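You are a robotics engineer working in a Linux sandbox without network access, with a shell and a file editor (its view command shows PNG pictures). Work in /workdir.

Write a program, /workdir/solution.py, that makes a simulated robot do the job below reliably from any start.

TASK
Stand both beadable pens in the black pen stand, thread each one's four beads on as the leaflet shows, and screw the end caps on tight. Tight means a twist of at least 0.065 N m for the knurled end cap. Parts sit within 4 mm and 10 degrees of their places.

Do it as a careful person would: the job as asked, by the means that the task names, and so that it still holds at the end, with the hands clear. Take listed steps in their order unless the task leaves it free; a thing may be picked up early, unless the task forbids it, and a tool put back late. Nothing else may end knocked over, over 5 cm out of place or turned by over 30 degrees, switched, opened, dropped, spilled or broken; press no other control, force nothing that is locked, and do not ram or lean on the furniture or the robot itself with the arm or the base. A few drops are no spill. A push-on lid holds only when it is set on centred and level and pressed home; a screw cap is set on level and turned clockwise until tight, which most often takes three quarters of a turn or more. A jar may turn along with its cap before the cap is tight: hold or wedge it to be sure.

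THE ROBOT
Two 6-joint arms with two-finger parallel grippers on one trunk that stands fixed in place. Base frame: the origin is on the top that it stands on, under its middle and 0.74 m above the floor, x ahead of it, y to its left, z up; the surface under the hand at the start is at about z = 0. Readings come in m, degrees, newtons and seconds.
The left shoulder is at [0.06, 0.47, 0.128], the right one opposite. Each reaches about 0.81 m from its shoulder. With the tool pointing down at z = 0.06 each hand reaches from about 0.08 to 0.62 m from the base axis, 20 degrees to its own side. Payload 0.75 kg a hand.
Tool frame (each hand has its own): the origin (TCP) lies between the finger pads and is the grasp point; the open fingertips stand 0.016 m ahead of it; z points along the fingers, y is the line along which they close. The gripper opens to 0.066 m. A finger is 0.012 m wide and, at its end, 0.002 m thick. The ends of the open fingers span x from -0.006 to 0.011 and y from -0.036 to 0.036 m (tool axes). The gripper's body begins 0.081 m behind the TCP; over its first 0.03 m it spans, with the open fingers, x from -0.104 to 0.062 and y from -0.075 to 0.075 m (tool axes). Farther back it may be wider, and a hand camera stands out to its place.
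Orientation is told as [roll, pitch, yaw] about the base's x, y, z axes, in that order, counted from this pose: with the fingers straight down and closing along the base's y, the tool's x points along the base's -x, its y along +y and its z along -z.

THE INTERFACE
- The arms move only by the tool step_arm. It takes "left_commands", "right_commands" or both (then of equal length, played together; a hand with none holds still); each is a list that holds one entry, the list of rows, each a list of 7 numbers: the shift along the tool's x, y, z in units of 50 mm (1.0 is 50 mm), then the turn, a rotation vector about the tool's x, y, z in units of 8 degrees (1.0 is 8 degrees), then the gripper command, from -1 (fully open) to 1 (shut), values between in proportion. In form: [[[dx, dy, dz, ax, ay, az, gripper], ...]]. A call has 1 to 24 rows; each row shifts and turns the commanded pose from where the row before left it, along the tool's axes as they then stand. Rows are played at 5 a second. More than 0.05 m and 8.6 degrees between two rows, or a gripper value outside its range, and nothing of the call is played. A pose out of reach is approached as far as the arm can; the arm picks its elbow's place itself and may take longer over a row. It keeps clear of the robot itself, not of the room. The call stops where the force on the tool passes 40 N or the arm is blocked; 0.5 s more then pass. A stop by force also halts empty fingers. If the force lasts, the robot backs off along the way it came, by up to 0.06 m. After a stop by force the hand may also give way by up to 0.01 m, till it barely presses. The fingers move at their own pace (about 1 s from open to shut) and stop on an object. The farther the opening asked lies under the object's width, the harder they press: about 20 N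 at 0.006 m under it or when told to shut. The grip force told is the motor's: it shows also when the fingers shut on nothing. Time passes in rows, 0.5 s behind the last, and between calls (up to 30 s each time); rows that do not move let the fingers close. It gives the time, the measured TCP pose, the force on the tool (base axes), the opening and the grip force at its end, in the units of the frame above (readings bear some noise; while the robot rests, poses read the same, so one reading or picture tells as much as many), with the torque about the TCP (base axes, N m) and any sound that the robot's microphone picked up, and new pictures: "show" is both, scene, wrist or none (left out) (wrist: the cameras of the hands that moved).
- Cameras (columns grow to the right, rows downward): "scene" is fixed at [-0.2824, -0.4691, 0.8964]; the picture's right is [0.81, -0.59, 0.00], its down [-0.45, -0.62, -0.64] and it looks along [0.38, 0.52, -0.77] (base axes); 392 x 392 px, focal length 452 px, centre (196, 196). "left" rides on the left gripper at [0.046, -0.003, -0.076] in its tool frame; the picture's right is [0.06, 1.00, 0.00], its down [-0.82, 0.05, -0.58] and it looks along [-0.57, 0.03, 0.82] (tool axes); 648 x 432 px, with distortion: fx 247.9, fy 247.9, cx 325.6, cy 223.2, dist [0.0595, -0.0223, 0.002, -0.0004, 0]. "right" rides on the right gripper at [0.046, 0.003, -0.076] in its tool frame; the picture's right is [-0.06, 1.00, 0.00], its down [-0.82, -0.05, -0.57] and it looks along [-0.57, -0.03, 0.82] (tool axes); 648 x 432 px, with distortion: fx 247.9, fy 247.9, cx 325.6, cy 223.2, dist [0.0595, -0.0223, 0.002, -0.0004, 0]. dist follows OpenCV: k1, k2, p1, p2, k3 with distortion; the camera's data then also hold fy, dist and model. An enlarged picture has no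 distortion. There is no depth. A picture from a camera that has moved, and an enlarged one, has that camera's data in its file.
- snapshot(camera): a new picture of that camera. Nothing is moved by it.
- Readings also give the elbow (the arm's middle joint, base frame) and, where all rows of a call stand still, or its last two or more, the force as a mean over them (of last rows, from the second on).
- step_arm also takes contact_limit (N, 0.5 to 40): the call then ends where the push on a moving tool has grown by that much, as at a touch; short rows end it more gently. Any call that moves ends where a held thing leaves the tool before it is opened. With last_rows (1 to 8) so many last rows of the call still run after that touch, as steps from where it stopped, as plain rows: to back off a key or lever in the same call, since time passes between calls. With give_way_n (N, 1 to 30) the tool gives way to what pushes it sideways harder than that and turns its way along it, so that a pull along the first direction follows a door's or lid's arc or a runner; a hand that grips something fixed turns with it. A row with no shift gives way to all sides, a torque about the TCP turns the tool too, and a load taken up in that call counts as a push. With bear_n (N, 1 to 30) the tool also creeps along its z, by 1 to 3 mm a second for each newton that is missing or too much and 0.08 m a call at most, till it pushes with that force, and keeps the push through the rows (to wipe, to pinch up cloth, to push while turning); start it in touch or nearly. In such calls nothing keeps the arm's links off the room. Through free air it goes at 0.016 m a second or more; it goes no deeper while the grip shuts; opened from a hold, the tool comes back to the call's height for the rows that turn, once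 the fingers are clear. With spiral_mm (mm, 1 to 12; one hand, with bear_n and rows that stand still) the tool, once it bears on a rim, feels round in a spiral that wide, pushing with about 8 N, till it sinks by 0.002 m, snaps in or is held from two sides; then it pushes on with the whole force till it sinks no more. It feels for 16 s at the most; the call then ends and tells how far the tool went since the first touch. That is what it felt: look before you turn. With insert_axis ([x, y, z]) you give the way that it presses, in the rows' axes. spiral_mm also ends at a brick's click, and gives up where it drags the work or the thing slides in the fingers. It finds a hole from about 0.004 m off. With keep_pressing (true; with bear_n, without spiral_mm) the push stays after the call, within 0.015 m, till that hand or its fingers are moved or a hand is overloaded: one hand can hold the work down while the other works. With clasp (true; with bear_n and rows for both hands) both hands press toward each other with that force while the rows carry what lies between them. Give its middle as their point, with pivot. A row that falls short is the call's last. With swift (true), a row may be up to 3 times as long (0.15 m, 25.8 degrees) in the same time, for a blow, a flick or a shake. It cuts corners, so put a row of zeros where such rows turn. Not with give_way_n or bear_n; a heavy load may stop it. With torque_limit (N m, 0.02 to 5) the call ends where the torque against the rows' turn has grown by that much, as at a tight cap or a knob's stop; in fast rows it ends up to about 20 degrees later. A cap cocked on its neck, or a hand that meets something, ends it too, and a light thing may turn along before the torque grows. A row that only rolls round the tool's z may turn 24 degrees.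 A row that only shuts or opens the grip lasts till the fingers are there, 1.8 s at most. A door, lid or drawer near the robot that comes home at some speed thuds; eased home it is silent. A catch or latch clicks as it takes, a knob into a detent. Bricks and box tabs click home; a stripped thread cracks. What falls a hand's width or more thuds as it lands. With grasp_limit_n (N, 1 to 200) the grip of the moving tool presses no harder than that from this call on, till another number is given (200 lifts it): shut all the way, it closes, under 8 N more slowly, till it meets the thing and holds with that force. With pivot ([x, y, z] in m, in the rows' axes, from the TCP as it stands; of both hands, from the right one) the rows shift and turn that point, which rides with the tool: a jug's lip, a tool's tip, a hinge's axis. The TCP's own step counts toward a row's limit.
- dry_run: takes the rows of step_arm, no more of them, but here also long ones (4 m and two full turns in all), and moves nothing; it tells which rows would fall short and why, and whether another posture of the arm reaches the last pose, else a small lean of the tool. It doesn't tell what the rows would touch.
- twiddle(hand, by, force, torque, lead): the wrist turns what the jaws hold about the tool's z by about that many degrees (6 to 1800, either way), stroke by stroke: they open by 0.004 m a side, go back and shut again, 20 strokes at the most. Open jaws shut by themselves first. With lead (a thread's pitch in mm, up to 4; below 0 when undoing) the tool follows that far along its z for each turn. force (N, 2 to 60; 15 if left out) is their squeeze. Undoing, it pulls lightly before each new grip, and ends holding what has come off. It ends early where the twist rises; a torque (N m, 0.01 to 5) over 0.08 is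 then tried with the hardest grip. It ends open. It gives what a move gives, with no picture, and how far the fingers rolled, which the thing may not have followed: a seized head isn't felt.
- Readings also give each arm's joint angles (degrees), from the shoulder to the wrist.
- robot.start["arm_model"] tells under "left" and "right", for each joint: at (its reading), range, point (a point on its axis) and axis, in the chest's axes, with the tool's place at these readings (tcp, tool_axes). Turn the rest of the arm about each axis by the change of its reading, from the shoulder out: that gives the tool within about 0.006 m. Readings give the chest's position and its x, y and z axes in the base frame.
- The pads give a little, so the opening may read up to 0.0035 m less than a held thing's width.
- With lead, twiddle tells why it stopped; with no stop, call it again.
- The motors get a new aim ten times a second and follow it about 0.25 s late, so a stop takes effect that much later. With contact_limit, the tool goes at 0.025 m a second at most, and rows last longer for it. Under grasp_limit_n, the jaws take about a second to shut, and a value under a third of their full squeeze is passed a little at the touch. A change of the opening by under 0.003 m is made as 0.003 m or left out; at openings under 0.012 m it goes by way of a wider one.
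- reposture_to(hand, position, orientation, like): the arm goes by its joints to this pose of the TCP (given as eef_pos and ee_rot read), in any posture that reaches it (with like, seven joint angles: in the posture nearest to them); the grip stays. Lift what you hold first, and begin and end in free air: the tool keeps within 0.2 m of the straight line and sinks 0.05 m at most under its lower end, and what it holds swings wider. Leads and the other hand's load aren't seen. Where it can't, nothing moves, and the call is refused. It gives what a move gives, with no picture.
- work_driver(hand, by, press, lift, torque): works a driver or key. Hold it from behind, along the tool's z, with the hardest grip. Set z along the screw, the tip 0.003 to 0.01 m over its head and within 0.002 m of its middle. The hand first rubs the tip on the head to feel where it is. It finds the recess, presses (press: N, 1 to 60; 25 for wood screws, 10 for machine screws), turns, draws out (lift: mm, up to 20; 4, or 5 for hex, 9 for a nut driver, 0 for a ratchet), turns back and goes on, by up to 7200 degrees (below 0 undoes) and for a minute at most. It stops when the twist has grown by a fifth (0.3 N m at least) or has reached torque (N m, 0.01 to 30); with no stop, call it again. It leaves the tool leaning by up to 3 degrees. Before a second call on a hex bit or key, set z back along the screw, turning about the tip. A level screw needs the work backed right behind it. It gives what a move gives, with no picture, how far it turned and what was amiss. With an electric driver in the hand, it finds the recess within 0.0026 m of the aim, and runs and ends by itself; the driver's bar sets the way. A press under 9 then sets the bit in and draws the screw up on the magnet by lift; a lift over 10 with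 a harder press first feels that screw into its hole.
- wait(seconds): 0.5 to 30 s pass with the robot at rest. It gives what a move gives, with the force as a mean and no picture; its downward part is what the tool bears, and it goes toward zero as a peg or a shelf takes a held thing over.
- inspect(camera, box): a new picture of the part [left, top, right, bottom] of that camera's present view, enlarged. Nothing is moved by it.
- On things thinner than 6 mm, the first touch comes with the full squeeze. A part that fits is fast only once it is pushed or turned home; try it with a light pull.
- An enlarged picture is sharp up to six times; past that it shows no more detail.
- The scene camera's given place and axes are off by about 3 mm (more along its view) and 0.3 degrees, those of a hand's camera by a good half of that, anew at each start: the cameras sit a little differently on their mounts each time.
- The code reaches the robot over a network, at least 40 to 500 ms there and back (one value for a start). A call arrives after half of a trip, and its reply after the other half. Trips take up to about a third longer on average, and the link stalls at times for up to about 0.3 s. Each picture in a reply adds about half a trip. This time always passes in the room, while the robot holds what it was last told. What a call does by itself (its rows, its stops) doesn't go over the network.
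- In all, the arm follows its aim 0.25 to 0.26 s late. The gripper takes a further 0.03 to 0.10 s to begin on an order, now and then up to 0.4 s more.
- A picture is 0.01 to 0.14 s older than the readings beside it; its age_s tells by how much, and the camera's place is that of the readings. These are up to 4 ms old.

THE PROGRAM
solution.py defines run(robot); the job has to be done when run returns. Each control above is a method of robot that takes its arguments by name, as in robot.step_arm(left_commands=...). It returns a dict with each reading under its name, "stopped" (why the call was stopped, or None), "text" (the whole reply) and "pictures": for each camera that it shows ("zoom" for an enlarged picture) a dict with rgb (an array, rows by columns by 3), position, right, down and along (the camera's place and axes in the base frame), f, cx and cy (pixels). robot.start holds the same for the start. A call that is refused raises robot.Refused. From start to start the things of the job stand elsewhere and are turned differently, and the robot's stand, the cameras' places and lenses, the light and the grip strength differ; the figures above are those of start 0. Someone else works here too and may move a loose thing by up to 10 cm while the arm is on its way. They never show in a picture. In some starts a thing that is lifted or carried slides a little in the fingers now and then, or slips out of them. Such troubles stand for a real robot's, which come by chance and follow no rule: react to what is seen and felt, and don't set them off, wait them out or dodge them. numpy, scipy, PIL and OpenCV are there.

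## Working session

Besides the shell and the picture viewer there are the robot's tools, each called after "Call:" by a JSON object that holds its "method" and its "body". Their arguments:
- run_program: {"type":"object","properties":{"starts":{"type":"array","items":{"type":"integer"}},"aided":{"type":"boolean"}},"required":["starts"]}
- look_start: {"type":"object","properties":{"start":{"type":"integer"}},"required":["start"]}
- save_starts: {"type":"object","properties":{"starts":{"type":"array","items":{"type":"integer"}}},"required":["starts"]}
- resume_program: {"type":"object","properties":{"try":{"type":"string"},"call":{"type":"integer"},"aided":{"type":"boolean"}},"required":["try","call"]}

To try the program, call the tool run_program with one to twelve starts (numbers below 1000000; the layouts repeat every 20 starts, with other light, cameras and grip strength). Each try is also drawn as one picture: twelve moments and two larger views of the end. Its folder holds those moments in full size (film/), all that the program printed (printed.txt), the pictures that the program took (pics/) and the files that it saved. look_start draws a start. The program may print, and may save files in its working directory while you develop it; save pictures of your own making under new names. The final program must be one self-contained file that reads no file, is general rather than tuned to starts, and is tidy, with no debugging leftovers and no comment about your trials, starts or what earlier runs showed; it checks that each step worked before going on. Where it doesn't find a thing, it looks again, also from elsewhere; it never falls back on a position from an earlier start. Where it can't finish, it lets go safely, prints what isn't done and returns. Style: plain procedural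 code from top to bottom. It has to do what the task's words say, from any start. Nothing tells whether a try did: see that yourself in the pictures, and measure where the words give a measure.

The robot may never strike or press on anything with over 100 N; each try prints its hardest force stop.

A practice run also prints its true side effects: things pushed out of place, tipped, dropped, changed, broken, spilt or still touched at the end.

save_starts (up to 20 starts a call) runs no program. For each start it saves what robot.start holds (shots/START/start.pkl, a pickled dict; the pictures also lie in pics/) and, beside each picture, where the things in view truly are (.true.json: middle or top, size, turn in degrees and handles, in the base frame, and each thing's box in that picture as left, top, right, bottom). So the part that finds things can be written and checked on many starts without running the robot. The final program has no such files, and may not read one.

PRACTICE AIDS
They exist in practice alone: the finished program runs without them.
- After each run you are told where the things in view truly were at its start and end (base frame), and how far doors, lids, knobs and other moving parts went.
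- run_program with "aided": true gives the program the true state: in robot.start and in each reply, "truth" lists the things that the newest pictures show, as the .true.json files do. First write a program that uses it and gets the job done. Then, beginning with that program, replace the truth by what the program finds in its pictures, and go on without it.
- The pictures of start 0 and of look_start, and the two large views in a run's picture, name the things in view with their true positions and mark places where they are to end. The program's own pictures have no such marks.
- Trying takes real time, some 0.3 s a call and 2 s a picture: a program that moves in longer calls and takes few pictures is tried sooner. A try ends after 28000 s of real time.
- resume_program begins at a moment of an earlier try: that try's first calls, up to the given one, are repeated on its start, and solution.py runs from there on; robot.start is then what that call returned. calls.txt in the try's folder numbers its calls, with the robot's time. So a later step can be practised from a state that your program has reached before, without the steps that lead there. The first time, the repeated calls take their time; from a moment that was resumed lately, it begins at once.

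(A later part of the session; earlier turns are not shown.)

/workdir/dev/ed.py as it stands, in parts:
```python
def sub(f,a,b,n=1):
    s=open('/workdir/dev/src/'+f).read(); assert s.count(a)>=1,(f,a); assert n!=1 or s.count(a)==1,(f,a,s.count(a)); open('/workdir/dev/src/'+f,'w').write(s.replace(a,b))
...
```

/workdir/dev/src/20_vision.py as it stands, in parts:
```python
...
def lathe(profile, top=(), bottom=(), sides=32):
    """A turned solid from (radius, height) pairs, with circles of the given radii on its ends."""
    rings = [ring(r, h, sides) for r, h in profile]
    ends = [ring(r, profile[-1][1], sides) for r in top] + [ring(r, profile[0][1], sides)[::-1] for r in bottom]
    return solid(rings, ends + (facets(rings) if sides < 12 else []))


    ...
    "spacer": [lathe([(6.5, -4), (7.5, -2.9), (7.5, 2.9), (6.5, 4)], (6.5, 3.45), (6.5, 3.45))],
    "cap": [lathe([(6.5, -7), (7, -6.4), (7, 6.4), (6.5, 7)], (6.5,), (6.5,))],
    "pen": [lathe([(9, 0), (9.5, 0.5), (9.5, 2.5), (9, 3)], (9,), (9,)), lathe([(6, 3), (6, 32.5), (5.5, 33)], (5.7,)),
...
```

```bash
cd /workdir/dev; cat src/70_mount.py src/75_screw.py src/80_run.py; cat ed.py build.sh final.py
```

```text
# Putting the pens into the stand, and the beads and caps onto the pens

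ROD_VIEWS = np.array([[-30, -30, 33], [-30, 30, 33], [0, 0, 33]]) * MM


def can_mount(thing, in_hand):
    lean, skew = lean_and_skew(in_hand)
    return abs(lean) < 55 if thing["form"] == "pen" else -16 < lean < 51 and skew < 12


def over_rod(pen, point, R, offset):
    """The tool's pose that has a point of it at an offset from the rod's tip, counted in the tool's level axes."""
    return holding(point, spread(pen["pose"], Z * ROD_TIP) + offset @ [unit(np.cross(Z, R[:, 1])), R[:, 1], Z], R)


def release_height(part, pen):
    """How high on the pen the part's middle is when the fingers leave it."""
    if part["form"] == "cap":
        return ROD_TIP + MM
    return max(stack_height(pen) + HALF_HEIGHT[part["form"]] + 3 * MM, ROD_TIP - 0.014)


def choose_mounting(world, arm, thing, in_hand, pen):
    """How awkward it is to put a thing, so held, in its place, and the tool's rotation for that."""
    if not can_mount(thing, in_hand):
        return np.inf, None
    lean = lean_and_skew(in_hand)[0]
    R = tool_turn(0, lean)
    R = turn_between(R @ in_hand[1][:, 2], Z) @ R
    boxes, balls, options = obstacles(world, pen), hand_balls(0.03), []
    if thing["form"] == "pen":
        seat = seat_of(world, pen)
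        for quarter in range(4):
            pose = compose((seat[0], seat[1] @ turn(Z * quarter * np.pi / 2)), inverse(in_hand))
            options.append([shifted(pose, Z * height) for height in (0.1, 0.05, 0)])
    else:
        for yaw in YAWS:
            offsets = [*ROD_VIEWS, Z * (release_height(thing, pen) - ROD_TIP)]
            options.append([over_rod(pen, in_hand[0], turn(Z * rad(yaw)) @ R, offset) for offset in offsets])
    best = np.inf, None
    for poses in options:
        q = joints_for(arm, poses[-1])
        reach = norm((poses[-1][0] - arm["base"][0])[:2])
        cost = (lean / 45) ** 2 + 0.2 * (q[5] ** 2 + q[3] ** 2) + 5 * reach ** 2 - 0.6
        cost = max(cost, 0) + 0.5 * setbacks(thing, arm, poses[0][1])
        if cost + strain(arm, q) < best[0]:
            best = min(best, (cost + trouble(arm, poses, balls, boxes), poses[0][1]), key=lambda option: option[0])
    return best


def lower(robot, arm, point, R, targets):
    """Takes a point of the tool exactly over the first target, and then down through the others, for as long as
    nothing holds it up. Tells whether it got to the last."""
    if slide(robot, arm, holding(point, targets[0] + Z * 4 * MM, R)):
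        return False
    for number, target in enumerate(targets):
        error = trim(robot, arm, point, target, 2.5 * MM if number else 0.7 * MM, 1.6 * MM)
        note("lower", error, None, arm["width"], arm["reply"][arm["name"] + "_force"])
        if norm(error) > 3.2 * MM or not holds(arm):
            return False
    return True


def insert_pen(robot, world, arm, pen, R):
    """Stands the held pen in its hole; tells whether it sits there."""
    point = spread(pen["in_hand"], Z * PEN_POINT)
    if travel(robot, world, arm, holding(point, seat_of(world, pen)[0] + Z * 0.025, R)) or not sight_load(robot, arm):
        return False
    view = past_load(look(robot, arm, spread(world["stand"], STAND[0]["corners"]), 0.01))
    if not sight_stand(world, [view], world["stand"]):
        refind_stand(robot, world, arm)
        return False
    seat, point = seat_of(world, pen), spread(pen["in_hand"], Z * PEN_POINT)
    square = [seat[1] @ turn(Z * quarter * np.pi / 2) @ pen["in_hand"][1].T for quarter in range(4)]
    R = min(square, key=lambda other: norm(turn_of(other @ R.T)))
    if lower(robot, arm, point, R, [seat[0] + Z * depth * MM for depth in (4, -7, -13, -19)]):
        slide(robot, arm, holding(point, seat[0] - Z * 0.033, R), 0.008)
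    held = compose(tool_pose(arm), pen["in_hand"])
    if not holds(arm) or held[0][2] > seat[0][2] + 0.032:
        rise(robot, arm, tool_pose(arm)[0][2] + 0.02)
        return False
    pen["pose"] = held
    set_opening(robot, arm, 0.017)
    take_readings(arm, robot.wait(seconds=0.5))
    withdraw(robot, arm, pen, 0.032)
    return examine_pen(robot, world, arm, pen, seat[0]) and pen["seated"]


def on_pen(robot, world, arm, part, pen):
    """Whether the part shows on top of the pen's stack, from where the hand is or else from the side."""
    pose = spread(pen["pose"], Z * (stack_height(pen) + HALF_HEIGHT[part["form"]])), pen["pose"][1]
    if sight_part(look(robot, arm, pose[0], 0.02), part, pose, 1.3):
        return True
    return any(sight_part(view, part, pose, 1.3) for view in pen_views(robot, world, arm, pose[0], 0.05, 3))


def held_upright(robot, arm, within):
    """Whether the load shows in the fingers with its axis within so many degrees of upright."""
    return sight_load(robot, arm) and angle_between(tool_pose(arm)[1] @ arm["load"]["in_hand"][1][:, 2], Z) < within


def thread_part(robot, world, arm, pen, R):
    """Takes the held bead or cap down over the pen's rod and lets it go; tells whether it did. A cap that has met the
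    rod with its rim may still get down, by tipping in the fingers."""
    part, views = arm["load"], []
    for offset in ROD_VIEWS:
        goal = over_rod(pen, part["in_hand"][0], R, offset)
        if (slide(robot, arm, goal) if views else travel(robot, world, arm, goal)) or not holds(arm):
            return False
        views.append(past_load(look(robot, arm, pen_points(pen["pose"], stack_height(pen) - 0.015), 0.016)))
    pose, share = sight_pen(views, pen, pen["pose"], 0)
    if share < 0.33:
        refind_stand(robot, world, arm)
        return False
    pen["pose"] = pose
    if not held_upright(robot, arm, 7):
        return False
    half, last = HALF_HEIGHT[part["form"]], release_height(part, pen)
    mouth = spread(part["in_hand"], -Z * half)
    heights = [ROD_TIP + depth * MM for depth in (3.5, -3.5, -11)]
    heights = [height for height in heights if height > last - half + 2 * MM] + [last - half]
    threaded = lower(robot, arm, mouth, R, [spread(pose, Z * height) for height in heights])
    threaded = threaded and (part["form"] != "cap" or held_upright(robot, arm, 16))
    if threaded:
        set_opening(robot, arm, 0.03)
    rise(robot, arm, spread(pose, Z * ROD_TIP)[2] + 0.037)
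    return threaded


# Screwing the caps tight. The fingers come from above and the wrist alone rolls. Twists are counted beyond the
# wrist's own friction.

CAP_HOLD = Z * 13 * MM
STROKES = 10


def roll(robot, arm, degrees):
    """Rolls the wrist clockwise; gives the twist that it then bears, or None if it was stopped."""
    steps = np.linspace(0, rad(degrees), int(abs(degrees) / 13) + 2)[1:]
    stopped = play(robot, arm, [arm["aim"] + np.eye(6)[5] * step for step in steps])
    return None if stopped else arm["reply"][arm["name"] + "_moment"][2]


def stroke_over(world, arm, pen, point):
    """The postures of the longest roll that the arm can make with its fingers round a point."""
    q, boxes, runs = joints_for(arm, holding(CAP_HOLD, point, DOWN)), obstacles(world, pen), [[]]
    for angle in range(-156, 145, 12):
        rolled = np.r_[q[:5], rad(angle)]
        if strain(arm, rolled) < np.inf and clearance(arm, rolled, hand_balls(0.03), boxes) > 5 * MM:
            runs[-1].append(rolled)
        else:
            runs.append([])
    return max(runs, key=len)


def ease_of(arm, stroke):
    """How well an arm suits a stroke: the longer the better, and the elbow should stay bent on the way in and out."""
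    if len(stroke) < 6:
        return -np.inf
    elbow = deg(joints_for(arm, shifted(pose_at(arm, stroke[0]), Z * 0.035))[2])
    return len(stroke) - 5 * arm["parked"] - 0.4 * max(45 - elbow, 0)


def turn_cap(robot, arm, point, first, last, friction):
    """Turns the cap at a point, in strokes between two angles of the wrist, till the twist has risen well over the
    0.065 N m that are asked for; tells whether it has. Single readings are too rough for that. A stroke also ends
    where the pads begin to slide off."""
    twists = [0.0] * 8
    for _ in range(STROKES):
        set_opening(robot, arm, 0.024)
        roll(robot, arm, first - deg(arm["aim"][5]))
        if norm(trim(robot, arm, CAP_HOLD, point, MM, 1.3 * MM)) > 3.5 * MM:
            return False
        set_opening(robot, arm, 0.0, grasp_limit_n=200)
        note("grip cap", arm["width"], point - spread(tool_pose(arm), CAP_HOLD))
        width = arm["width"]
        if not 11 * MM < width < 14 * MM:
            return False
        while deg(arm["aim"][5]) < last:
            twist = roll(robot, arm, 8 if max(twists[-1], np.mean(twists[-3:]) + 0.01) > 0.05 else 24)
            note("twist", deg(arm["q"][5]), twist, friction)
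            if twist is None or arm["width"] < width - 0.6 * MM:
                break
            twists.append(twist - friction)
            if any(np.mean(twists[-count:]) > least for count, least in ((2, 0.125), (5, 0.085), (8, 0.072))):
                return True
    return False


def tighten(robot, world, pen):
    """Screws down the cap that is on the pen and takes the hand off it; tells whether it is tight."""
    cap = pen["stack"][-1]
    for _ in range(4):
        pose = spread(pen["pose"], Z * (stack_height(pen) - HALF_HEIGHT["cap"] + MM)), pen["pose"][1]
        strokes = [(arm, stroke_over(world, arm, pen, pose[0])) for arm in world["arms"]]
        arm, stroke = max(strokes, key=lambda option: ease_of(*option))
        if len(stroke) < 6:
            return False
        set_opening(robot, employ(robot, world, arm), 0.03)
        if travel(robot, world, arm, shifted(pose_at(arm, stroke[len(stroke) // 2]), Z * 0.035)):
            continue
        found = sight_thing(robot, arm, cap, pose)
        if not found:
            refind_stand(robot, world, arm)
            continue
        ray = found[0] - compose(tool_pose(arm), arm["camera"])[0]
        point = found[0] + 0.5 * ray * (pose[0] - found[0])[2] / ray[2]
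        first, last = deg(stroke[0][5]), deg(stroke[-1][5])
        twists = [roll(robot, arm, 3) for _ in range(14)]
        if None in twists:
            continue
        roll(robot, arm, first - deg(arm["aim"][5]))
        slide(robot, arm, holding(CAP_HOLD, point + Z * 6 * MM, tool_pose(arm)[1]))
        tight = turn_cap(robot, arm, point, first, last, np.mean(twists))
        set_opening(robot, arm, 0.03)
        rise(robot, arm, point[2] + 0.05)
        if tight and sight_thing(robot, arm, cap, found):
            return True
    return False


# The job, in the leaflet's order

PENS = [("pink", 0.04), ("teal", -0.04)]
STEPS = [("pink", "pink"), ("teal", "teal"), ("blue", "teal"), ("purple", "pink"), ("yellow", "teal"), ("gold", "pink"),
         ("silver", "teal"), ("white", "pink"), ("green", "teal"), ("red", "pink"),
         ("cap", "teal"), ("twist", "teal"), ("cap", "pink"), ("twist", "pink")]
ATTEMPTS = 12


def mount(robot, world, name, pen):
    """Finds the pen or part of that name and puts it in its place, with whatever that takes; tells whether it did."""
    near, history = seat_of(world, pen)[0], {"failures": [], "places": [], "snags": []}
    for _ in range(ATTEMPTS):
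        thing = locate_pen(robot, world, pen, near) if name == pen["name"] else locate(robot, world, name, near)
        if not thing or thing.get("seated"):
            return bool(thing)
        near = thing["pose"][0]
        thing.update(history, sure=False)
        arm = take(robot, world, thing, pen)
        if not arm:
            if len(thing["snags"]) > 6:
                return False
            survey(robot, world, near * [1, 1, 0], -0.35 * X)
            continue
        for _ in range(4):
            R = choose_mounting(world, arm, thing, thing["in_hand"], pen)[1] if holds(arm) else None
            note("mount", name, arm["name"], R, holds(arm))
            if R is None or (insert_pen if thing is pen else thread_part)(robot, world, arm, pen, R):
                break
            thing["failures"].append((arm["name"], R))
        if holds(arm) and not set_down(robot, world, arm, pen) and holds(arm):
            return False
        near = (tool_pose(arm) if arm["load"] else thing["pose"] or seat_of(world, pen))[0]
        if arm["load"]:
            note("lost", name, near)
            forget(world, thing)
            arm["load"] = None
            set_opening(robot, arm, 0.03)
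            take_readings(arm, robot.wait(seconds=1))
            if thing is pen:
                rise(robot, arm, 0.19)
            if thing is not pen and norm((near - pen["pose"][0])[:2]) < 0.06 and on_pen(robot, world, arm, thing, pen):
                pen["stack"].append(thing)
                return True
    return False


def note_pens(world, views):
    """Notes a pen in each board's block; the one that shows the more pink is the pink one."""
    def pinkness(hole):
        colours = [colour_within(view, spread(hole, np.vstack([ring(4, 10, 8), ring(4, 26, 8)]))) for view in views]
        return colours.count("pink") - colours.count("teal")

    for (name, hole), pose in zip(PENS, sorted(holes(world), key=pinkness, reverse=True)):
        world["pens"].append({"name": name, "form": "pen", "pose": pose, "hole": hole, "stack": [], "sunk": True,
                              "seated": False, "sure": True})


def do_job(robot, world, undone):
    """Goes through the steps and strikes off each that is done; gives why it could not go on, or None."""
    for arm in world["arms"]:
        fix_aim(robot, arm)
        drive(robot, arm, [raised(arm, arm["q"], 0.32)])
    views = calibrate(robot, world)
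    if not views:
        return "The boards or the leaflet were not found."
    note_pens(world, views)
    if not (find_stand(world, views, workplace(world), (0.2, 0.2)) or refind_stand(robot, world, world["arms"][1])):
        return "The pen stand was not found."
    for board in list(world["boards"].values())[::-1]:
        survey(robot, world, board[0], -0.35 * X)
    pens = {pen["name"]: pen for pen in world["pens"]}
    for name, colour in STEPS:
        note("step", name, colour)
        if tighten(robot, world, pens[colour]) if name == "twist" else mount(robot, world, name, pens[colour]):
            undone.remove((name, colour))
        elif name != "twist":
            return "A part could not be found, taken or put in its place."
    return None


def wording(name, colour):
    if name == colour:
        return f"standing the {colour} pen in the stand"
    if name == "twist":
        return f"tightening the cap of the {colour} pen"
    return f"putting the {name if name == 'cap' else name + ' bead'} on the {colour} pen"


def leave_off(robot, world, arm):
    """Takes the arm clear of the work; what it still holds it leaves on the table there."""
    park(robot, world, arm)
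    if arm["parked"] and holds(arm):
        point, R = compose(tool_pose(arm), arm["load"]["in_hand"])
        slide(robot, arm, shifted(tool_pose(arm), Z * (lowest(arm["load"], R) + 3 * MM - point[2])))
        withdraw(robot, arm, arm["load"], 0.032)


def run(robot):
    world = {"arms": [new_arm(robot, name) for name in ("left", "right")], "boards": {}, "stand": None, "leaflet": None,
             "pens": [], "parts": [], "sightings": []}
    undone = list(STEPS)
    note("world", world)
    try:
        reason = do_job(robot, world, undone)
    except robot.Refused as refusal:
        reason = f"The robot refused a call: {refusal}"
    for arm in world["arms"]:
        leave_off(robot, world, arm)
    if reason:
        print(reason)
    for step in undone:
        print("Not done:", wording(*step))
    if not undone:
        print("Both pens are beaded and their caps are tight.")
def sub(f,a,b,n=1):
    s=open('/workdir/dev/src/'+f).read(); assert s.count(a)>=1,(f,a); assert n!=1 or s.count(a)==1,(f,a,s.count(a)); open('/workdir/dev/src/'+f,'w').write(s.replace(a,b))
def cut(f,name,new=''):
    """replace a whole top-level function"""
    import re
    s=open('/workdir/dev/src/'+f).read(); m=re.search(r'^def %s\(.*?(?=^\S|\Z)'%name,s[:],re.S|re.M)
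    start=m.start(); m2=re.compile(r'\n\n\n(?=\S)|\n*\Z').search(s,start)
    s=s[:start]+new.strip('\n')+s[m2.start():] if new else s[:start-3]+s[m2.start():]
    open('/workdir/dev/src/'+f,'w').write(s)
cd /workdir/dev; cat src/*.py $1 harness.py > ../solution.py; python3 lint.py ../solution.py
"""Builds ../solution.py from src without the logging calls."""
import glob, re, ast
src = ''.join(open(f).read() for f in sorted(glob.glob('/workdir/dev/src/*.py')))
out = ''.join(l for l in src.splitlines(True) if not re.match(r'\s*note\(', l))
assert not re.search(r'\bnote\(', out)
tree = ast.parse(out)
for fn in ast.walk(tree):
    if isinstance(fn, ast.FunctionDef):
        names = [n for n in ast.walk(fn) if isinstance(n, ast.Name)]
        loads = {n.id for n in names if isinstance(n.ctx, ast.Load)}
        for n in {n.id for n in names if isinstance(n.ctx, ast.Store)} - loads - {'_'}: print('unused local', n, 'in', fn.name)
        for a in fn.args.args:
            if a.arg not in loads and fn.name != 'dislike': print('unused arg', a.arg, 'in', fn.name)
open('/workdir/solution.py', 'w').write(out)
```

```bash
cd /workdir/dev; PYTHONPATH=. python3 - <<'E'
from ed import *
sub('20_vision.py','"cap": [lathe([(6.5, -7), (7, -6.4), (7, 6.4), (6.5, 7)], (6.5,), (6.5,))],','"cap": [lathe([(6.7, -7), (7, -6.4), (7, 6.4), (6.7, 7)], (6.7,), (6.7,))],')
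E
sh build.sh; cp -r src src_v10
```

```text
unused [] lines 2126
```

Call:
{"method": "run_program", "body": {"starts": [1052,1053,1054,1055,1056,1058,1059,1060,1061,1062,1071,1130], "aided": true}}

```text
start 1052: the program ran to its end; ended at 1289 s after 838 calls; force stops 0; side effects: none; picture: runs/051_start1052/film.png
truly, at the start (base frame, m): black pen stand middle [0.215, -0.001, 0.024], turned -94.0 degrees; pink beadable pen middle [0.258, 0.185, 0.078], turned -90.0 degrees; purple round bead middle [0.174, -0.143, 0.014], turned -94.0 degrees; gold spacer bead middle [0.238, 0.1, 0.007], turned -120.0 degrees; white faceted bead middle [0.285, -0.288, 0.008], turned -124.0 degrees; red round bead middle [0.211, 0.221, 0.014], turned 124.0 degrees; teal beadable pen middle [0.258, -0.195, 0.078], turned -90.0 degrees; blue round bead middle [0.283, 0.119, 0.014], turned 177.0 degrees; yellow faceted bead middle [0.248, 0.145, 0.013], turned 157.0 degrees; silver spacer bead middle [0.282, -0.152, 0.01], turned -10.0 degrees; green round bead middle [0.168, -0.192, 0.014], turned -176.0 degrees; knurled end cap middle [0.298, 0.192, 0.007], turned 147.0 degrees; beaded pens leaflet middle [0.476, 0.055, 0.133], turned -95.0 degrees; bead board middle [0.2, -0.195, 0.025], turned -90.0 degrees; bead board middle [0.2, 0.185, 0.025], turned -90.0 degrees; pink t-shirt middle [0.462, -0.461, 0.026], its own corners (two of the hem, then the upper outer ends) [[0.48, -0.468, 0.001], [0.446, -0.41, 0.001], [0.424, -0.374, 0.005], [0.529, -0.534, 0.001]], the middle of its top edge [0.462, -0.346, 0.001], 24% lying open
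truly, at the end (base frame, m): black pen stand middle [0.214, -0.001, 0.024], turned -95.0 degrees; pink beadable pen middle [0.218, 0.039, 0.076], turned 171.0 degrees; purple round bead middle [0.217, 0.039, 0.089], turned 44.0 degrees; gold spacer bead middle [0.217, 0.039, 0.101], turned -36.0 degrees; white faceted bead middle [0.218, 0.04, 0.112], turned 52.0 degrees; red round bead middle [0.218, 0.039, 0.127], turned 164.0 degrees; teal beadable pen middle [0.211, -0.041, 0.076], turned 173.0 degrees; blue round bead middle [0.211, -0.04, 0.089], turned -62.0 degrees; yellow faceted bead middle [0.212, -0.041, 0.104], turned 33.0 degrees; silver spacer bead middle [0.212, -0.041, 0.115], turned 22.0 degrees; knurled end cap middle [0.211, -0.041, 0.142], turned -153.0 degrees; knurled end cap middle [0.218, 0.039, 0.142], turned -61.0 degrees; pink t-shirt middle [0.462, -0.461, 0.026], its own corners (two of the hem, then the upper outer ends) [[0.48, -0.468, 0.001], [0.446, -0.41, 0.001], [0.424, -0.374, 0.005], [0.529, -0.534, 0.001]], the middle of its top edge [0.462, -0.346, 0.001], 24% lying open; bead board middle [0.2, -0.195, 0.025], turned -90.0 degrees; bead board middle [0.199, 0.186, 0.025], turned -90.0 degrees
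Both pens are beaded and their caps are tight.

start 1053: the program ran to its end; ended at 978 s after 718 calls; force stops 0; side effects: none; picture: runs/051_start1053/film.png
truly, at the start (base frame, m): black pen stand middle [0.228, -0.003, 0.024], turned -98.0 degrees; pink beadable pen middle [0.258, 0.185, 0.078], turned -90.0 degrees; purple round bead middle [0.175, -0.258, 0.014], turned 36.0 degrees; gold spacer bead middle [0.257, 0.095, 0.004], turned -98.0 degrees; white faceted bead middle [0.105, -0.284, 0.007], turned -78.0 degrees; red round bead middle [0.306, 0.233, 0.008], turned -127.0 degrees; teal beadable pen middle [0.258, -0.195, 0.078], turned -90.0 degrees; blue round bead middle [0.142, 0.263, 0.014], turned 22.0 degrees; yellow faceted bead middle [0.223, 0.294, 0.007], turned -20.0 degrees; silver spacer bead middle [0.299, -0.248, 0.004], turned 95.0 degrees; green round bead middle [0.224, -0.205, 0.014], turned 63.0 degrees; knurled end cap middle [0.197, 0.143, 0.013], turned 25.0 degrees; knurled end cap middle [0.153, -0.19, 0.013], turned 76.0 degrees; beaded pens leaflet middle [0.479, -0.058, 0.133], turned -94.0 degrees; pink t-shirt middle [0.462, -0.461, 0.026], its own corners (two of the hem, then the upper outer ends) [[0.48, -0.468, 0.001], [0.446, -0.41, 0.001], [0.424, -0.374, 0.005], [0.529, -0.534, 0.001]], the middle of its top edge [0.461, -0.346, 0.001], 24% lying open; bead board middle [0.2, 0.185, 0.025], turned -90.0 degrees
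truly, at the end (base frame, m): black pen stand middle [0.228, -0.003, 0.024], turned -98.0 degrees; pink beadable pen middle [0.234, 0.037, 0.076], turned 171.0 degrees; purple round bead middle [0.234, 0.037, 0.089], turned -179.0 degrees; gold spacer bead middle [0.233, 0.037, 0.101], turned 153.0 degrees; white faceted bead middle [0.234, 0.037, 0.112], turned 148.0 degrees; red round bead middle [0.234, 0.037, 0.127], turned 28.0 degrees; teal beadable pen middle [0.222, -0.043, 0.076], turned -102.0 degrees; knurled end cap middle [0.234, 0.037, 0.142], turned 38.0 degrees; knurled end cap middle [0.222, -0.043, 0.142], turned 49.0 degrees; pink t-shirt middle [0.462, -0.461, 0.026], its own corners (two of the hem, then the upper outer ends) [[0.48, -0.468, 0.001], [0.446, -0.41, 0.001], [0.424, -0.374, 0.005], [0.529, -0.534, 0.001]], the middle of its top edge [0.461, -0.346, 0.001], 24% lying open; bead board middle [0.199, -0.197, 0.025], turned -90.0 degrees; bead board middle [0.2, 0.186, 0.025], turned -90.0 degrees
Both pens are beaded and their caps are tight.

start 1054: the program ran to its end; ended at 944 s after 782 calls; force stops 0; side effects: none; picture: runs/051_start1054/film.png
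truly, at the start (base frame, m): black pen stand middle [0.256, -0.022, 0.024], turned -105.0 degrees; pink beadable pen middle [0.258, 0.185, 0.078], turned -90.0 degrees; purple round bead middle [0.283, -0.148, 0.014], turned -36.0 degrees; gold spacer bead middle [0.111, 0.271, 0.007], turned -147.0 degrees; white faceted bead middle [0.093, -0.174, 0.008], turned -145.0 degrees; red round bead middle [0.195, 0.289, 0.008], turned 145.0 degrees; teal beadable pen middle [0.258, -0.195, 0.078], turned -90.0 degrees; blue round bead middle [0.221, 0.218, 0.014], turned 47.0 degrees; yellow faceted bead middle [0.299, 0.275, 0.007], turned 13.0 degrees; silver spacer bead middle [0.252, -0.27, 0.01], turned 42.0 degrees; green round bead middle [0.215, -0.219, 0.014], turned -58.0 degrees; knurled end cap middle [0.267, 0.144, 0.013], turned -159.0 degrees; knurled end cap middle [0.14, -0.247, 0.013], turned -90.0 degrees; beaded pens leaflet middle [0.455, -0.001, 0.133], turned -78.0 degrees; bead board middle [0.2, 0.185, 0.025], turned -90.0 degrees; bead board middle [0.2, -0.195, 0.025], turned -90.0 degrees
truly, at the end (base frame, m): black pen stand middle [0.256, -0.022, 0.024], turned -105.0 degrees; pink beadable pen middle [0.266, 0.017, 0.076], turned -105.0 degrees; purple round bead middle [0.267, 0.017, 0.089], turned -149.0 degrees; gold spacer bead middle [0.267, 0.017, 0.101], turned 121.0 degrees; white faceted bead middle [0.267, 0.017, 0.112], turned 83.0 degrees; red round bead middle [0.266, 0.017, 0.127], turned 170.0 degrees; teal beadable pen middle [0.246, -0.06, 0.076], turned 165.0 degrees; blue round bead middle [0.246, -0.061, 0.089], turned 158.0 degrees; yellow faceted bead middle [0.245, -0.061, 0.104], turned 143.0 degrees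; silver spacer bead middle [0.245, -0.06, 0.115], turned 42.0 degrees; green round bead middle [0.246, -0.061, 0.127], turned -164.0 degrees; knurled end cap middle [0.266, 0.017, 0.142], turned 26.0 degrees; knurled end cap middle [0.246, -0.06, 0.142], turned 102.0 degrees; pink t-shirt middle [0.462, -0.461, 0.026], its own corners (two of the hem, then the upper outer ends) [[0.48, -0.468, 0.001], [0.446, -0.41, 0.001], [0.424, -0.374, 0.005], [0.529, -0.534, 0.001]], the middle of its top edge [0.462, -0.346, 0.001], 24% lying open; bead board middle [0.2, -0.198, 0.025], turned -89.0 degrees; bead board middle [0.2, 0.185, 0.025], turned -90.0 degrees
Both pens are beaded and their caps are tight.

start 1055: the program ran to its end; ended at 1429 s after 1234 calls; force stops 0; side effects: none; picture: runs/051_start1055/film.png
truly, at the start (base frame, m): black pen stand middle [0.3, 0.01, 0.024], turned -88.0 degrees; pink beadable pen middle [0.358, 0.185, 0.078], turned -90.0 degrees; purple round bead middle [0.343, -0.243, 0.014], turned 148.0 degrees; gold spacer bead middle [0.395, 0.131, 0.007], turned -42.0 degrees; white faceted bead middle [0.289, -0.151, 0.013], turned -111.0 degrees; red round bead middle [0.327, 0.131, 0.014], turned 58.0 degrees; teal beadable pen middle [0.358, -0.195, 0.078], turned -90.0 degrees; blue round bead middle [0.309, 0.168, 0.014], turned -176.0 degrees; yellow faceted bead middle [0.195, 0.266, 0.007], turned 20.0 degrees; silver spacer bead middle [0.204, -0.241, 0.007], turned -21.0 degrees; green round bead middle [0.379, -0.127, 0.014], turned -179.0 degrees; knurled end cap middle [0.258, 0.139, 0.013], turned 45.0 degrees; knurled end cap middle [0.194, -0.165, 0.007], turned 83.0 degrees;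 bead board middle [0.3, 0.185, 0.025], turned -90.0 degrees; bead board middle [0.3, -0.195, 0.025], turned -90.0 degrees; beaded pens leaflet middle [0.56, -0.104, 0.133], turned -103.0 degrees
truly, at the end (base frame, m): black pen stand middle [0.299, 0.01, 0.024], turned -88.0 degrees; pink beadable pen middle [0.298, 0.05, 0.076], turned -92.0 degrees; purple round bead middle [0.298, 0.05, 0.089], turned 65.0 degrees; gold spacer bead middle [0.298, 0.05, 0.101], turned -176.0 degrees; white faceted bead middle [0.298, 0.05, 0.112], turned 157.0 degrees; red round bead middle [0.298, 0.05, 0.127], turned 0.0 degrees; teal beadable pen middle [0.301, -0.03, 0.076], turned -89.0 degrees; blue round bead middle [0.301, -0.03, 0.089], turned 30.0 degrees; green round bead middle [0.301, -0.03, 0.127], turned 132.0 degrees; knurled end cap middle [0.298, 0.05, 0.142], turned 46.0 degrees; knurled end cap middle [0.301, -0.03, 0.142], turned 0.0 degrees; bead board middle [0.294, -0.196, 0.025], turned -90.0 degrees; pink t-shirt middle [0.562, -0.461, 0.026], its own corners (two of the hem, then the upper outer ends) [[0.58, -0.468, 0.001], [0.546, -0.41, 0.001], [0.524, -0.374, 0.005], [0.629, -0.534, 0.001]], the middle of its top edge [0.562, -0.346, 0.001], 24% lying open; bead board middle [0.307, 0.186, 0.025], turned -90.0 degrees
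Both pens are beaded and their caps are tight.

start 1056: the program ran to its end; ended at 868 s after 728 calls; force stops 0; side effects: none; picture: runs/051_start1056/film.png
truly, at the start (base frame, m): black pen stand middle [0.228, -0.112, 0.024], turned -84.0 degrees; pink beadable pen middle [0.258, 0.085, 0.078], turned -90.0 degrees; purple round bead middle [0.269, -0.358, 0.014], turned -38.0 degrees; white faceted bead middle [0.081, -0.336, 0.007], turned -74.0 degrees; red round bead middle [0.25, -0.013, 0.008], turned -15.0 degrees; teal beadable pen middle [0.258, -0.295, 0.078], turned -90.0 degrees; blue round bead middle [0.236, 0.146, 0.014], turned 69.0 degrees; yellow faceted bead middle [0.29, 0.177, 0.008], turned 155.0 degrees; silver spacer bead middle [0.241, -0.261, 0.01], turned 3.0 degrees; green round bead middle [0.222, -0.297, 0.014], turned -159.0 degrees; knurled end cap middle [0.207, 0.016, 0.013], turned -79.0 degrees; knurled end cap middle [0.158, -0.294, 0.013], turned -91.0 degrees; bead board middle [0.2, -0.295, 0.025], turned -90.0 degrees; folded teal t-shirt middle [0.396, 0.778, 0.031], turned -89.0 degrees; folded purple t-shirt middle [0.403, 0.779, 0.01], turned -91.0 degrees; pink t-shirt middle [0.462, -0.561, 0.026], its own corners (two of the hem, then the upper outer ends) [[0.48, -0.568, 0.001], [0.446, -0.51, 0.001], [0.424, -0.474, 0.005], [0.529, -0.634, 0.001]], the middle of its top edge [0.462, -0.446, 0.001], 24% lying open
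truly, at the end (base frame, m): black pen stand middle [0.228, -0.112, 0.024], turned -84.0 degrees; pink beadable pen middle [0.224, -0.072, 0.076], turned -84.0 degrees; purple round bead middle [0.223, -0.073, 0.089], turned -30.0 degrees; gold spacer bead middle [0.224, -0.073, 0.101], turned 18.0 degrees; white faceted bead middle [0.224, -0.072, 0.112], turned -44.0 degrees; red round bead middle [0.224, -0.073, 0.127], turned 23.0 degrees; teal beadable pen middle [0.233, -0.152, 0.076], turned -178.0 degrees; blue round bead middle [0.233, -0.152, 0.089], turned -137.0 degrees; yellow faceted bead middle [0.233, -0.152, 0.104], turned 33.0 degrees; green round bead middle [0.232, -0.152, 0.127], turned 91.0 degrees; knurled end cap middle [0.224, -0.072, 0.142], turned -73.0 degrees; knurled end cap middle [0.233, -0.152, 0.142], turned 105.0 degrees; bead board middle [0.2, -0.295, 0.025], turned -90.0 degrees; pink t-shirt middle [0.462, -0.561, 0.026], its own corners (two of the hem, then the upper outer ends) [[0.48, -0.568, 0.001], [0.446, -0.51, 0.001], [0.424, -0.474, 0.005], [0.529, -0.634, 0.001]], the middle of its top edge [0.462, -0.446, 0.001], 24% lying open; folded teal t-shirt middle [0.396, 0.778, 0.031], turned -89.0 degrees
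Both pens are beaded and their caps are tight.

start 1058: the program ran to its end; ended at 1962 s after 1513 calls; force stops 1, the hardest at 47 N; side effects: none; picture: runs/051_start1058/film.png
truly, at the start (base frame, m): black pen stand middle [0.128, -0.018, 0.024], turned -81.0 degrees; pink beadable pen middle [0.158, 0.185, 0.078], turned -90.0 degrees; purple round bead middle [0.16, -0.153, 0.014], turned 3.0 degrees; gold spacer bead middle [0.001, 0.169, 0.004], turned 102.0 degrees; red round bead middle [0.169, 0.063, 0.008], turned -164.0 degrees; teal beadable pen middle [0.158, -0.195, 0.078], turned -90.0 degrees; blue round bead middle [0.084, 0.277, 0.008], turned -135.0 degrees; yellow faceted bead middle [0.037, 0.227, 0.013], turned -27.0 degrees; green round bead middle [0.016, -0.284, 0.008], turned -172.0 degrees; pink t-shirt middle [0.362, -0.461, 0.026], its own corners (two of the hem, then the upper outer ends) [[0.38, -0.468, 0.001], [0.346, -0.41, 0.001], [0.324, -0.374, 0.005], [0.429, -0.534, 0.001]], the middle of its top edge [0.361, -0.346, 0.001], 24% lying open; beaded pens leaflet middle [0.349, 0.098, 0.133], turned -89.0 degrees; bead board middle [0.1, -0.195, 0.025], turned -90.0 degrees
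truly, at the end (base frame, m): black pen stand middle [0.128, -0.018, 0.024], turned -81.0 degrees; pink beadable pen middle [0.122, 0.021, 0.076], turned -171.0 degrees; purple round bead middle [0.121, 0.021, 0.089], turned 168.0 degrees; white faceted bead middle [0.121, 0.022, 0.112], turned -107.0 degrees; red round bead middle [0.122, 0.021, 0.127], turned 88.0 degrees; teal beadable pen middle [0.134, -0.058, 0.076], turned -81.0 degrees; blue round bead middle [0.133, -0.057, 0.089], turned 42.0 degrees; yellow faceted bead middle [0.133, -0.058, 0.104], turned 89.0 degrees; green round bead middle [0.134, -0.058, 0.127], turned 177.0 degrees; knurled end cap middle [0.205, 0.177, 0.007], turned -85.0 degrees; pink t-shirt middle [0.362, -0.461, 0.026], its own corners (two of the hem, then the upper outer ends) [[0.38, -0.468, 0.001], [0.346, -0.41, 0.001], [0.324, -0.374, 0.005], [0.429, -0.534, 0.001]], the middle of its top edge [0.361, -0.346, 0.001], 24% lying open; bead board middle [0.1, -0.197, 0.025], turned -90.0 degrees; beaded pens leaflet middle [0.349, 0.098, 0.133], turned -89.0 degrees
A part could not be found, taken or put in its place.
Not done: putting the cap on the teal pen
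Not done: tightening the cap of the teal pen
Not done: putting the cap on the pink pen
Not done: tightening the cap of the pink pen

start 1059: the program ran to its end; ended at 894 s after 746 calls; force stops 0; side effects: none; picture: runs/051_start1059/film.png
truly, at the start (base frame, m): black pen stand middle [0.198, 0.012, 0.024], turned -89.0 degrees; pink beadable pen middle [0.258, 0.185, 0.078], turned -90.0 degrees; purple round bead middle [0.111, -0.263, 0.014], turned 159.0 degrees; gold spacer bead middle [0.384, 0.25, 0.004], turned -62.0 degrees; white faceted bead middle [0.226, -0.303, 0.007], turned 78.0 degrees; red round bead middle [0.177, 0.217, 0.014], turned 119.0 degrees; teal beadable pen middle [0.258, -0.195, 0.078], turned -90.0 degrees; blue round bead middle [0.174, 0.274, 0.008], turned 34.0 degrees; yellow faceted bead middle [0.299, 0.129, 0.008], turned -152.0 degrees; silver spacer bead middle [0.253, -0.145, 0.01], turned 176.0 degrees; green round bead middle [0.178, -0.165, 0.014], turned 50.0 degrees; knurled end cap middle [0.256, 0.147, 0.013], turned -44.0 degrees; knurled end cap middle [0.166, -0.26, 0.013], turned -157.0 degrees; beaded pens leaflet middle [0.48, -0.013, 0.133], turned -96.0 degrees; bead board middle [0.2, -0.195, 0.025], turned -90.0 degrees; bead board middle [0.2, 0.185, 0.025], turned -90.0 degrees
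truly, at the end (base frame, m): black pen stand middle [0.199, 0.012, 0.024], turned -89.0 degrees; pink beadable pen middle [0.198, 0.052, 0.076], turned 177.0 degrees; purple round bead middle [0.197, 0.052, 0.089], turned -87.0 degrees; gold spacer bead middle [0.197, 0.052, 0.101], turned -156.0 degrees; white faceted bead middle [0.198, 0.052, 0.112], turned -122.0 degrees; red round bead middle [0.198, 0.052, 0.127], turned 38.0 degrees; teal beadable pen middle [0.199, -0.028, 0.076], turned -90.0 degrees; yellow faceted bead middle [0.2, -0.028, 0.104], turned -125.0 degrees; silver spacer bead middle [0.2, -0.028, 0.115], turned -180.0 degrees; knurled end cap middle [0.199, -0.028, 0.142], turned 122.0 degrees; knurled end cap middle [0.198, 0.052, 0.142], turned 58.0 degrees; pink t-shirt middle [0.462, -0.461, 0.026], its own corners (two of the hem, then the upper outer ends) [[0.48, -0.468, 0.001], [0.446, -0.41, 0.001], [0.424, -0.374, 0.005], [0.529, -0.534, 0.001]], the middle of its top edge [0.461, -0.346, 0.001], 24% lying open; bead board middle [0.198, -0.196, 0.025], turned -90.0 degrees; bead board middle [0.199, 0.189, 0.025], turned -89.0 degrees
Both pens are beaded and their caps are tight.

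start 1060: the program ran to its end; ended at 964 s after 734 calls; force stops 0; side effects: none; picture: runs/051_start1060/film.png
truly, at the start (base frame, m): black pen stand middle [0.121, 0.001, 0.024], turned -95.0 degrees; pink beadable pen middle [0.158, 0.185, 0.078], turned -90.0 degrees; purple round bead middle [0.113, -0.216, 0.014], turned -174.0 degrees; white faceted bead middle [0.182, -0.121, 0.013], turned -64.0 degrees; red round bead middle [0.123, 0.206, 0.014], turned 73.0 degrees; teal beadable pen middle [0.158, -0.195, 0.078], turned -90.0 degrees; blue round bead middle [0.168, 0.274, 0.008], turned -170.0 degrees; yellow faceted bead middle [0.076, 0.253, 0.013], turned 33.0 degrees; silver spacer bead middle [0.121, -0.258, 0.01], turned -110.0 degrees; green round bead middle [0.0, -0.159, 0.008], turned -26.0 degrees; knurled end cap middle [0.014, -0.26, 0.013], turned 138.0 degrees; pink t-shirt middle [0.362, -0.461, 0.026], its own corners (two of the hem, then the upper outer ends) [[0.38, -0.468, 0.001], [0.346, -0.41, 0.001], [0.324, -0.374, 0.005], [0.429, -0.534, 0.001]], the middle of its top edge [0.362, -0.346, 0.001], 24% lying open; bead board middle [0.1, -0.195, 0.025], turned -90.0 degrees; bead board middle [0.1, 0.185, 0.025], turned -90.0 degrees
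truly, at the end (base frame, m): black pen stand middle [0.121, 0.001, 0.024], turned -95.0 degrees; pink beadable pen middle [0.125, 0.041, 0.076], turned 171.0 degrees; purple round bead middle [0.125, 0.041, 0.089], turned 55.0 degrees; gold spacer bead middle [0.125, 0.041, 0.101], turned -88.0 degrees; white faceted bead middle [0.125, 0.04, 0.112], turned -29.0 degrees; red round bead middle [0.125, 0.041, 0.127], turned 5.0 degrees; teal beadable pen middle [0.118, -0.039, 0.076], turned -96.0 degrees; blue round bead middle [0.118, -0.039, 0.089], turned 23.0 degrees; green round bead middle [0.118, -0.039, 0.127], turned -135.0 degrees; knurled end cap middle [0.118, -0.039, 0.142], turned -90.0 degrees; knurled end cap middle [0.125, 0.041, 0.142], turned -15.0 degrees; pink t-shirt middle [0.362, -0.461, 0.026], its own corners (two of the hem, then the upper outer ends) [[0.38, -0.468, 0.001], [0.346, -0.41, 0.001], [0.324, -0.374, 0.005], [0.429, -0.534, 0.001]], the middle of its top edge [0.362, -0.346, 0.001], 24% lying open; bead board middle [0.1, -0.196, 0.025], turned -90.0 degrees; bead board middle [0.1, 0.186, 0.025], turned -90.0 degrees
Both pens are beaded and their caps are tight.

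start 1061: the program ran to its end; ended at 1061 s after 777 calls; force stops 0; side effects: none; picture: runs/051_start1061/film.png
truly, at the start (base frame, m): black pen stand middle [0.248, -0.017, 0.024], turned 94.0 degrees; pink beadable pen middle [0.258, 0.185, 0.078], turned -90.0 degrees; purple round bead middle [0.156, -0.298, 0.008], turned 25.0 degrees; gold spacer bead middle [0.101, 0.202, 0.004], turned -1.0 degrees; white faceted bead middle [0.097, -0.284, 0.008], turned -39.0 degrees; red round bead middle [0.23, 0.237, 0.014], turned -86.0 degrees; teal beadable pen middle [0.258, -0.195, 0.078], turned -90.0 degrees; blue round bead middle [0.185, 0.254, 0.014], turned -121.0 degrees; yellow faceted bead middle [0.141, 0.261, 0.013], turned 75.0 degrees; silver spacer bead middle [0.299, -0.123, 0.004], turned 13.0 degrees; green round bead middle [0.264, -0.257, 0.014], turned 162.0 degrees; knurled end cap middle [0.159, 0.171, 0.013], turned 10.0 degrees; knurled end cap middle [0.112, -0.223, 0.013], turned 89.0 degrees; beaded pens leaflet middle [0.461, -0.016, 0.133], turned -94.0 degrees; pink t-shirt middle [0.462, -0.461, 0.026], its own corners (two of the hem, then the upper outer ends) [[0.48, -0.468, 0.001], [0.446, -0.41, 0.001], [0.424, -0.374, 0.005], [0.529, -0.534, 0.001]], the middle of its top edge [0.462, -0.346, 0.001], 24% lying open; bead board middle [0.2, -0.195, 0.025], turned -90.0 degrees
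truly, at the end (base frame, m): black pen stand middle [0.248, -0.017, 0.024], turned 94.0 degrees; pink beadable pen middle [0.245, 0.023, 0.076], turned -178.0 degrees; purple round bead middle [0.245, 0.023, 0.089], turned 0.0 degrees; gold spacer bead middle [0.245, 0.023, 0.101], turned -59.0 degrees; white faceted bead middle [0.245, 0.023, 0.112], turned -143.0 degrees; red round bead middle [0.245, 0.023, 0.127], turned -43.0 degrees; teal beadable pen middle [0.251, -0.057, 0.076], turned -86.0 degrees; silver spacer bead middle [0.251, -0.057, 0.115], turned -101.0 degrees; knurled end cap middle [0.251, -0.057, 0.142], turned 166.0 degrees; knurled end cap middle [0.245, 0.023, 0.142], turned -174.0 degrees; pink t-shirt middle [0.462, -0.461, 0.026], its own corners (two of the hem, then the upper outer ends) [[0.48, -0.468, 0.001], [0.446, -0.41, 0.001], [0.424, -0.374, 0.005], [0.529, -0.534, 0.001]], the middle of its top edge [0.462, -0.346, 0.001], 24% lying open; bead board middle [0.199, 0.188, 0.025], turned -90.0 degrees; bead board middle [0.201, -0.19, 0.025], turned -90.0 degrees
Both pens are beaded and their caps are tight.

start 1062: the program ran to its end; ended at 2146 s after 1327 calls; force stops 0; side effects: none; picture: runs/051_start1062/film.png
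truly, at the start (base frame, m): black pen stand middle [0.218, -0.021, 0.024], turned -91.0 degrees; pink beadable pen middle [0.258, 0.185, 0.078], turned -90.0 degrees; purple round bead middle [0.14, -0.143, 0.014], turned -90.0 degrees; gold spacer bead middle [0.183, 0.273, 0.004], turned 146.0 degrees; white faceted bead middle [0.244, -0.125, 0.013], turned -125.0 degrees; red round bead middle [0.257, 0.235, 0.014], turned -162.0 degrees; teal beadable pen middle [0.258, -0.195, 0.078], turned -90.0 degrees; blue round bead middle [0.253, 0.096, 0.008], turned -111.0 degrees; yellow faceted bead middle [0.323, 0.184, 0.007], turned 114.0 degrees; silver spacer bead middle [0.25, -0.253, 0.01], turned 79.0 degrees; green round bead middle [0.182, -0.205, 0.014], turned -115.0 degrees; knurled end cap middle [0.226, 0.175, 0.013], turned 100.0 degrees; knurled end cap middle [0.195, -0.264, 0.013], turned 22.0 degrees; beaded pens leaflet middle [0.466, 0.079, 0.133], turned -94.0 degrees; bead board middle [0.2, 0.185, 0.025], turned -90.0 degrees; bead board middle [0.2, -0.195, 0.025], turned -90.0 degrees
truly, at the end (base frame, m): black pen stand middle [0.218, -0.021, 0.024], turned -91.0 degrees; pink beadable pen middle [0.219, 0.019, 0.076], turned 179.0 degrees; white faceted bead middle [0.219, 0.019, 0.112], turned 142.0 degrees; red round bead middle [0.219, 0.019, 0.127], turned -113.0 degrees; teal beadable pen middle [0.218, -0.061, 0.076], turned 176.0 degrees; blue round bead middle [0.218, -0.061, 0.089], turned -142.0 degrees; yellow faceted bead middle [0.218, -0.06, 0.104], turned 30.0 degrees; silver spacer bead middle [0.218, -0.06, 0.115], turned 98.0 degrees; knurled end cap middle [0.218, -0.061, 0.142], turned 24.0 degrees;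 knurled end cap middle [0.195, -0.265, 0.013], turned 22.0 degrees; pink t-shirt middle [0.462, -0.461, 0.026], its own corners (two of the hem, then the upper outer ends) [[0.48, -0.468, 0.001], [0.446, -0.41, 0.001], [0.424, -0.374, 0.005], [0.529, -0.534, 0.001]], the middle of its top edge [0.462, -0.346, 0.001], 24% lying open; bead board middle [0.2, -0.197, 0.025], turned -90.0 degrees; bead board middle [0.198, 0.183, 0.025], turned -90.0 degrees
A part could not be found, taken or put in its place.
Not done: putting the cap on the pink pen
Not done: tightening the cap of the pink pen

start 1071: the program ran to its end; ended at 2505 s after 1603 calls; force stops 0; side effects: none; picture: runs/051_start1071/film.png
truly, at the start (base frame, m): black pen stand middle [0.214, -0.047, 0.024], turned -88.0 degrees; pink beadable pen middle [0.258, 0.135, 0.078], turned -90.0 degrees; purple round bead middle [0.194, -0.209, 0.014], turned -49.0 degrees; gold spacer bead middle [0.289, 0.108, 0.01], turned 5.0 degrees; white faceted bead middle [0.178, -0.247, 0.013], turned -147.0 degrees; red round bead middle [0.152, 0.186, 0.014], turned -138.0 degrees; teal beadable pen middle [0.258, -0.245, 0.078], turned -90.0 degrees; blue round bead middle [0.101, 0.12, 0.008], turned 11.0 degrees; yellow faceted bead middle [0.231, 0.098, 0.013], turned -58.0 degrees; silver spacer bead middle [0.297, -0.272, 0.004], turned -167.0 degrees; green round bead middle [0.15, -0.208, 0.014], turned 51.0 degrees; knurled end cap middle [0.193, 0.175, 0.013], turned -105.0 degrees; knurled end cap middle [0.14, -0.297, 0.013], turned -90.0 degrees; bead board middle [0.2, -0.245, 0.025], turned -90.0 degrees; folded teal t-shirt middle [0.397, 0.828, 0.031],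 turned -90.0 degrees; folded purple t-shirt middle [0.404, 0.829, 0.01], turned -91.0 degrees
truly, at the end (base frame, m): black pen stand middle [0.214, -0.047, 0.024], turned -88.0 degrees; pink beadable pen middle [0.213, -0.008, 0.076], turned -178.0 degrees; purple round bead middle [0.213, -0.007, 0.089], turned -53.0 degrees; gold spacer bead middle [0.213, -0.008, 0.101], turned 127.0 degrees; white faceted bead middle [0.176, -0.249, 0.013], turned -148.0 degrees; red round bead middle [0.152, 0.186, 0.014], turned -138.0 degrees; teal beadable pen middle [0.089, -0.102, 0.009], turned -8.0 degrees; blue round bead middle [0.087, -0.115, 0.008], turned -8.0 degrees; yellow faceted bead middle [0.084, -0.13, 0.008], turned -10.0 degrees; silver spacer bead middle [0.298, 0.005, 0.004], turned 79.0 degrees; green round bead middle [0.148, -0.209, 0.014], turned 51.0 degrees; knurled end cap middle [0.121, -0.116, 0.007], turned 126.0 degrees; knurled end cap middle [0.078, -0.169, 0.007], turned -7.0 degrees; pink t-shirt middle [0.462, -0.511, 0.026], its own corners (two of the hem, then the upper outer ends) [[0.48, -0.518, 0.001], [0.446, -0.46, 0.001], [0.424, -0.424, 0.005], [0.529, -0.584, 0.001]], the middle of its top edge [0.461, -0.396, 0.001], 24% lying open; bead board middle [0.197, -0.247, 0.025], turned -90.0 degrees; bead board middle [0.2, 0.135, 0.025], turned -90.0 degrees
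A part could not be found, taken or put in its place.
Not done: putting the silver bead on the teal pen
Not done: putting the white bead on the pink pen
Not done: putting the green bead on the teal pen
Not done: putting the red bead on the pink pen
Not done: putting the cap on the teal pen
Not done: tightening the cap of the teal pen
Not done: putting the cap on the pink pen
Not done: tightening the cap of the pink pen

start 1130: the program ran to its end; ended at 1073 s after 838 calls; force stops 0; side effects: none; picture: runs/051_start1130/film.png
truly, at the start (base frame, m): black pen stand middle [0.246, -0.069, 0.024], turned 112.0 degrees; pink beadable pen middle [0.258, 0.135, 0.078], turned -90.0 degrees; purple round bead middle [0.303, -0.279, 0.008], turned 24.0 degrees; gold spacer bead middle [0.297, 0.046, 0.004], turned -73.0 degrees; white faceted bead middle [0.127, -0.218, 0.013], turned 93.0 degrees; red round bead middle [0.234, 0.094, 0.014], turned 177.0 degrees; teal beadable pen middle [0.258, -0.245, 0.078], turned -90.0 degrees; blue round bead middle [0.173, 0.045, 0.008], turned -6.0 degrees; yellow faceted bead middle [0.193, 0.103, 0.013], turned -157.0 degrees; silver spacer bead middle [0.138, -0.277, 0.01], turned 1.0 degrees; green round bead middle [0.221, -0.187, 0.014], turned 179.0 degrees; knurled end cap middle [0.289, 0.122, 0.013], turned -172.0 degrees; knurled end cap middle [0.122, -0.337, 0.007], turned 179.0 degrees; pink t-shirt middle [0.462, -0.511, 0.026], its own corners (two of the hem, then the upper outer ends) [[0.48, -0.518, 0.001], [0.446, -0.46, 0.001], [0.424, -0.424, 0.005], [0.529, -0.584, 0.001]], the middle of its top edge [0.461, -0.396, 0.001], 24% lying open; beaded pens leaflet middle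 [0.443, -0.163, 0.133], turned -90.0 degrees; bead board middle [0.2, -0.245, 0.025], turned -90.0 degrees
truly, at the end (base frame, m): black pen stand middle [0.246, -0.069, 0.024], turned 112.0 degrees; pink beadable pen middle [0.231, -0.032, 0.076], turned 108.0 degrees; purple round bead middle [0.231, -0.032, 0.089], turned -76.0 degrees; gold spacer bead middle [0.231, -0.032, 0.101], turned 179.0 degrees; white faceted bead middle [0.231, -0.032, 0.112], turned 92.0 degrees; red round bead middle [0.231, -0.032, 0.127], turned -177.0 degrees; teal beadable pen middle [0.261, -0.106, 0.076], turned -71.0 degrees; blue round bead middle [0.261, -0.106, 0.089], turned -52.0 degrees; yellow faceted bead middle [0.261, -0.106, 0.104], turned 31.0 degrees; silver spacer bead middle [0.261, -0.106, 0.115], turned 122.0 degrees; green round bead middle [0.261, -0.106, 0.127], turned -65.0 degrees; knurled end cap middle [0.231, -0.032, 0.142], turned 40.0 degrees; knurled end cap middle [0.261, -0.106, 0.142], turned -92.0 degrees; pink t-shirt middle [0.462, -0.511, 0.026], its own corners (two of the hem, then the upper outer ends) [[0.48, -0.518, 0.001], [0.446, -0.46, 0.001], [0.424, -0.424, 0.005], [0.529, -0.584, 0.001]], the middle of its top edge [0.461, -0.396, 0.001], 24% lying open; bead board middle [0.2, -0.246, 0.025], turned -90.0 degrees; beaded pens leaflet middle [0.443, -0.163, 0.133], turned -90.0 degrees
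Both pens are beaded and their caps are tight.
```

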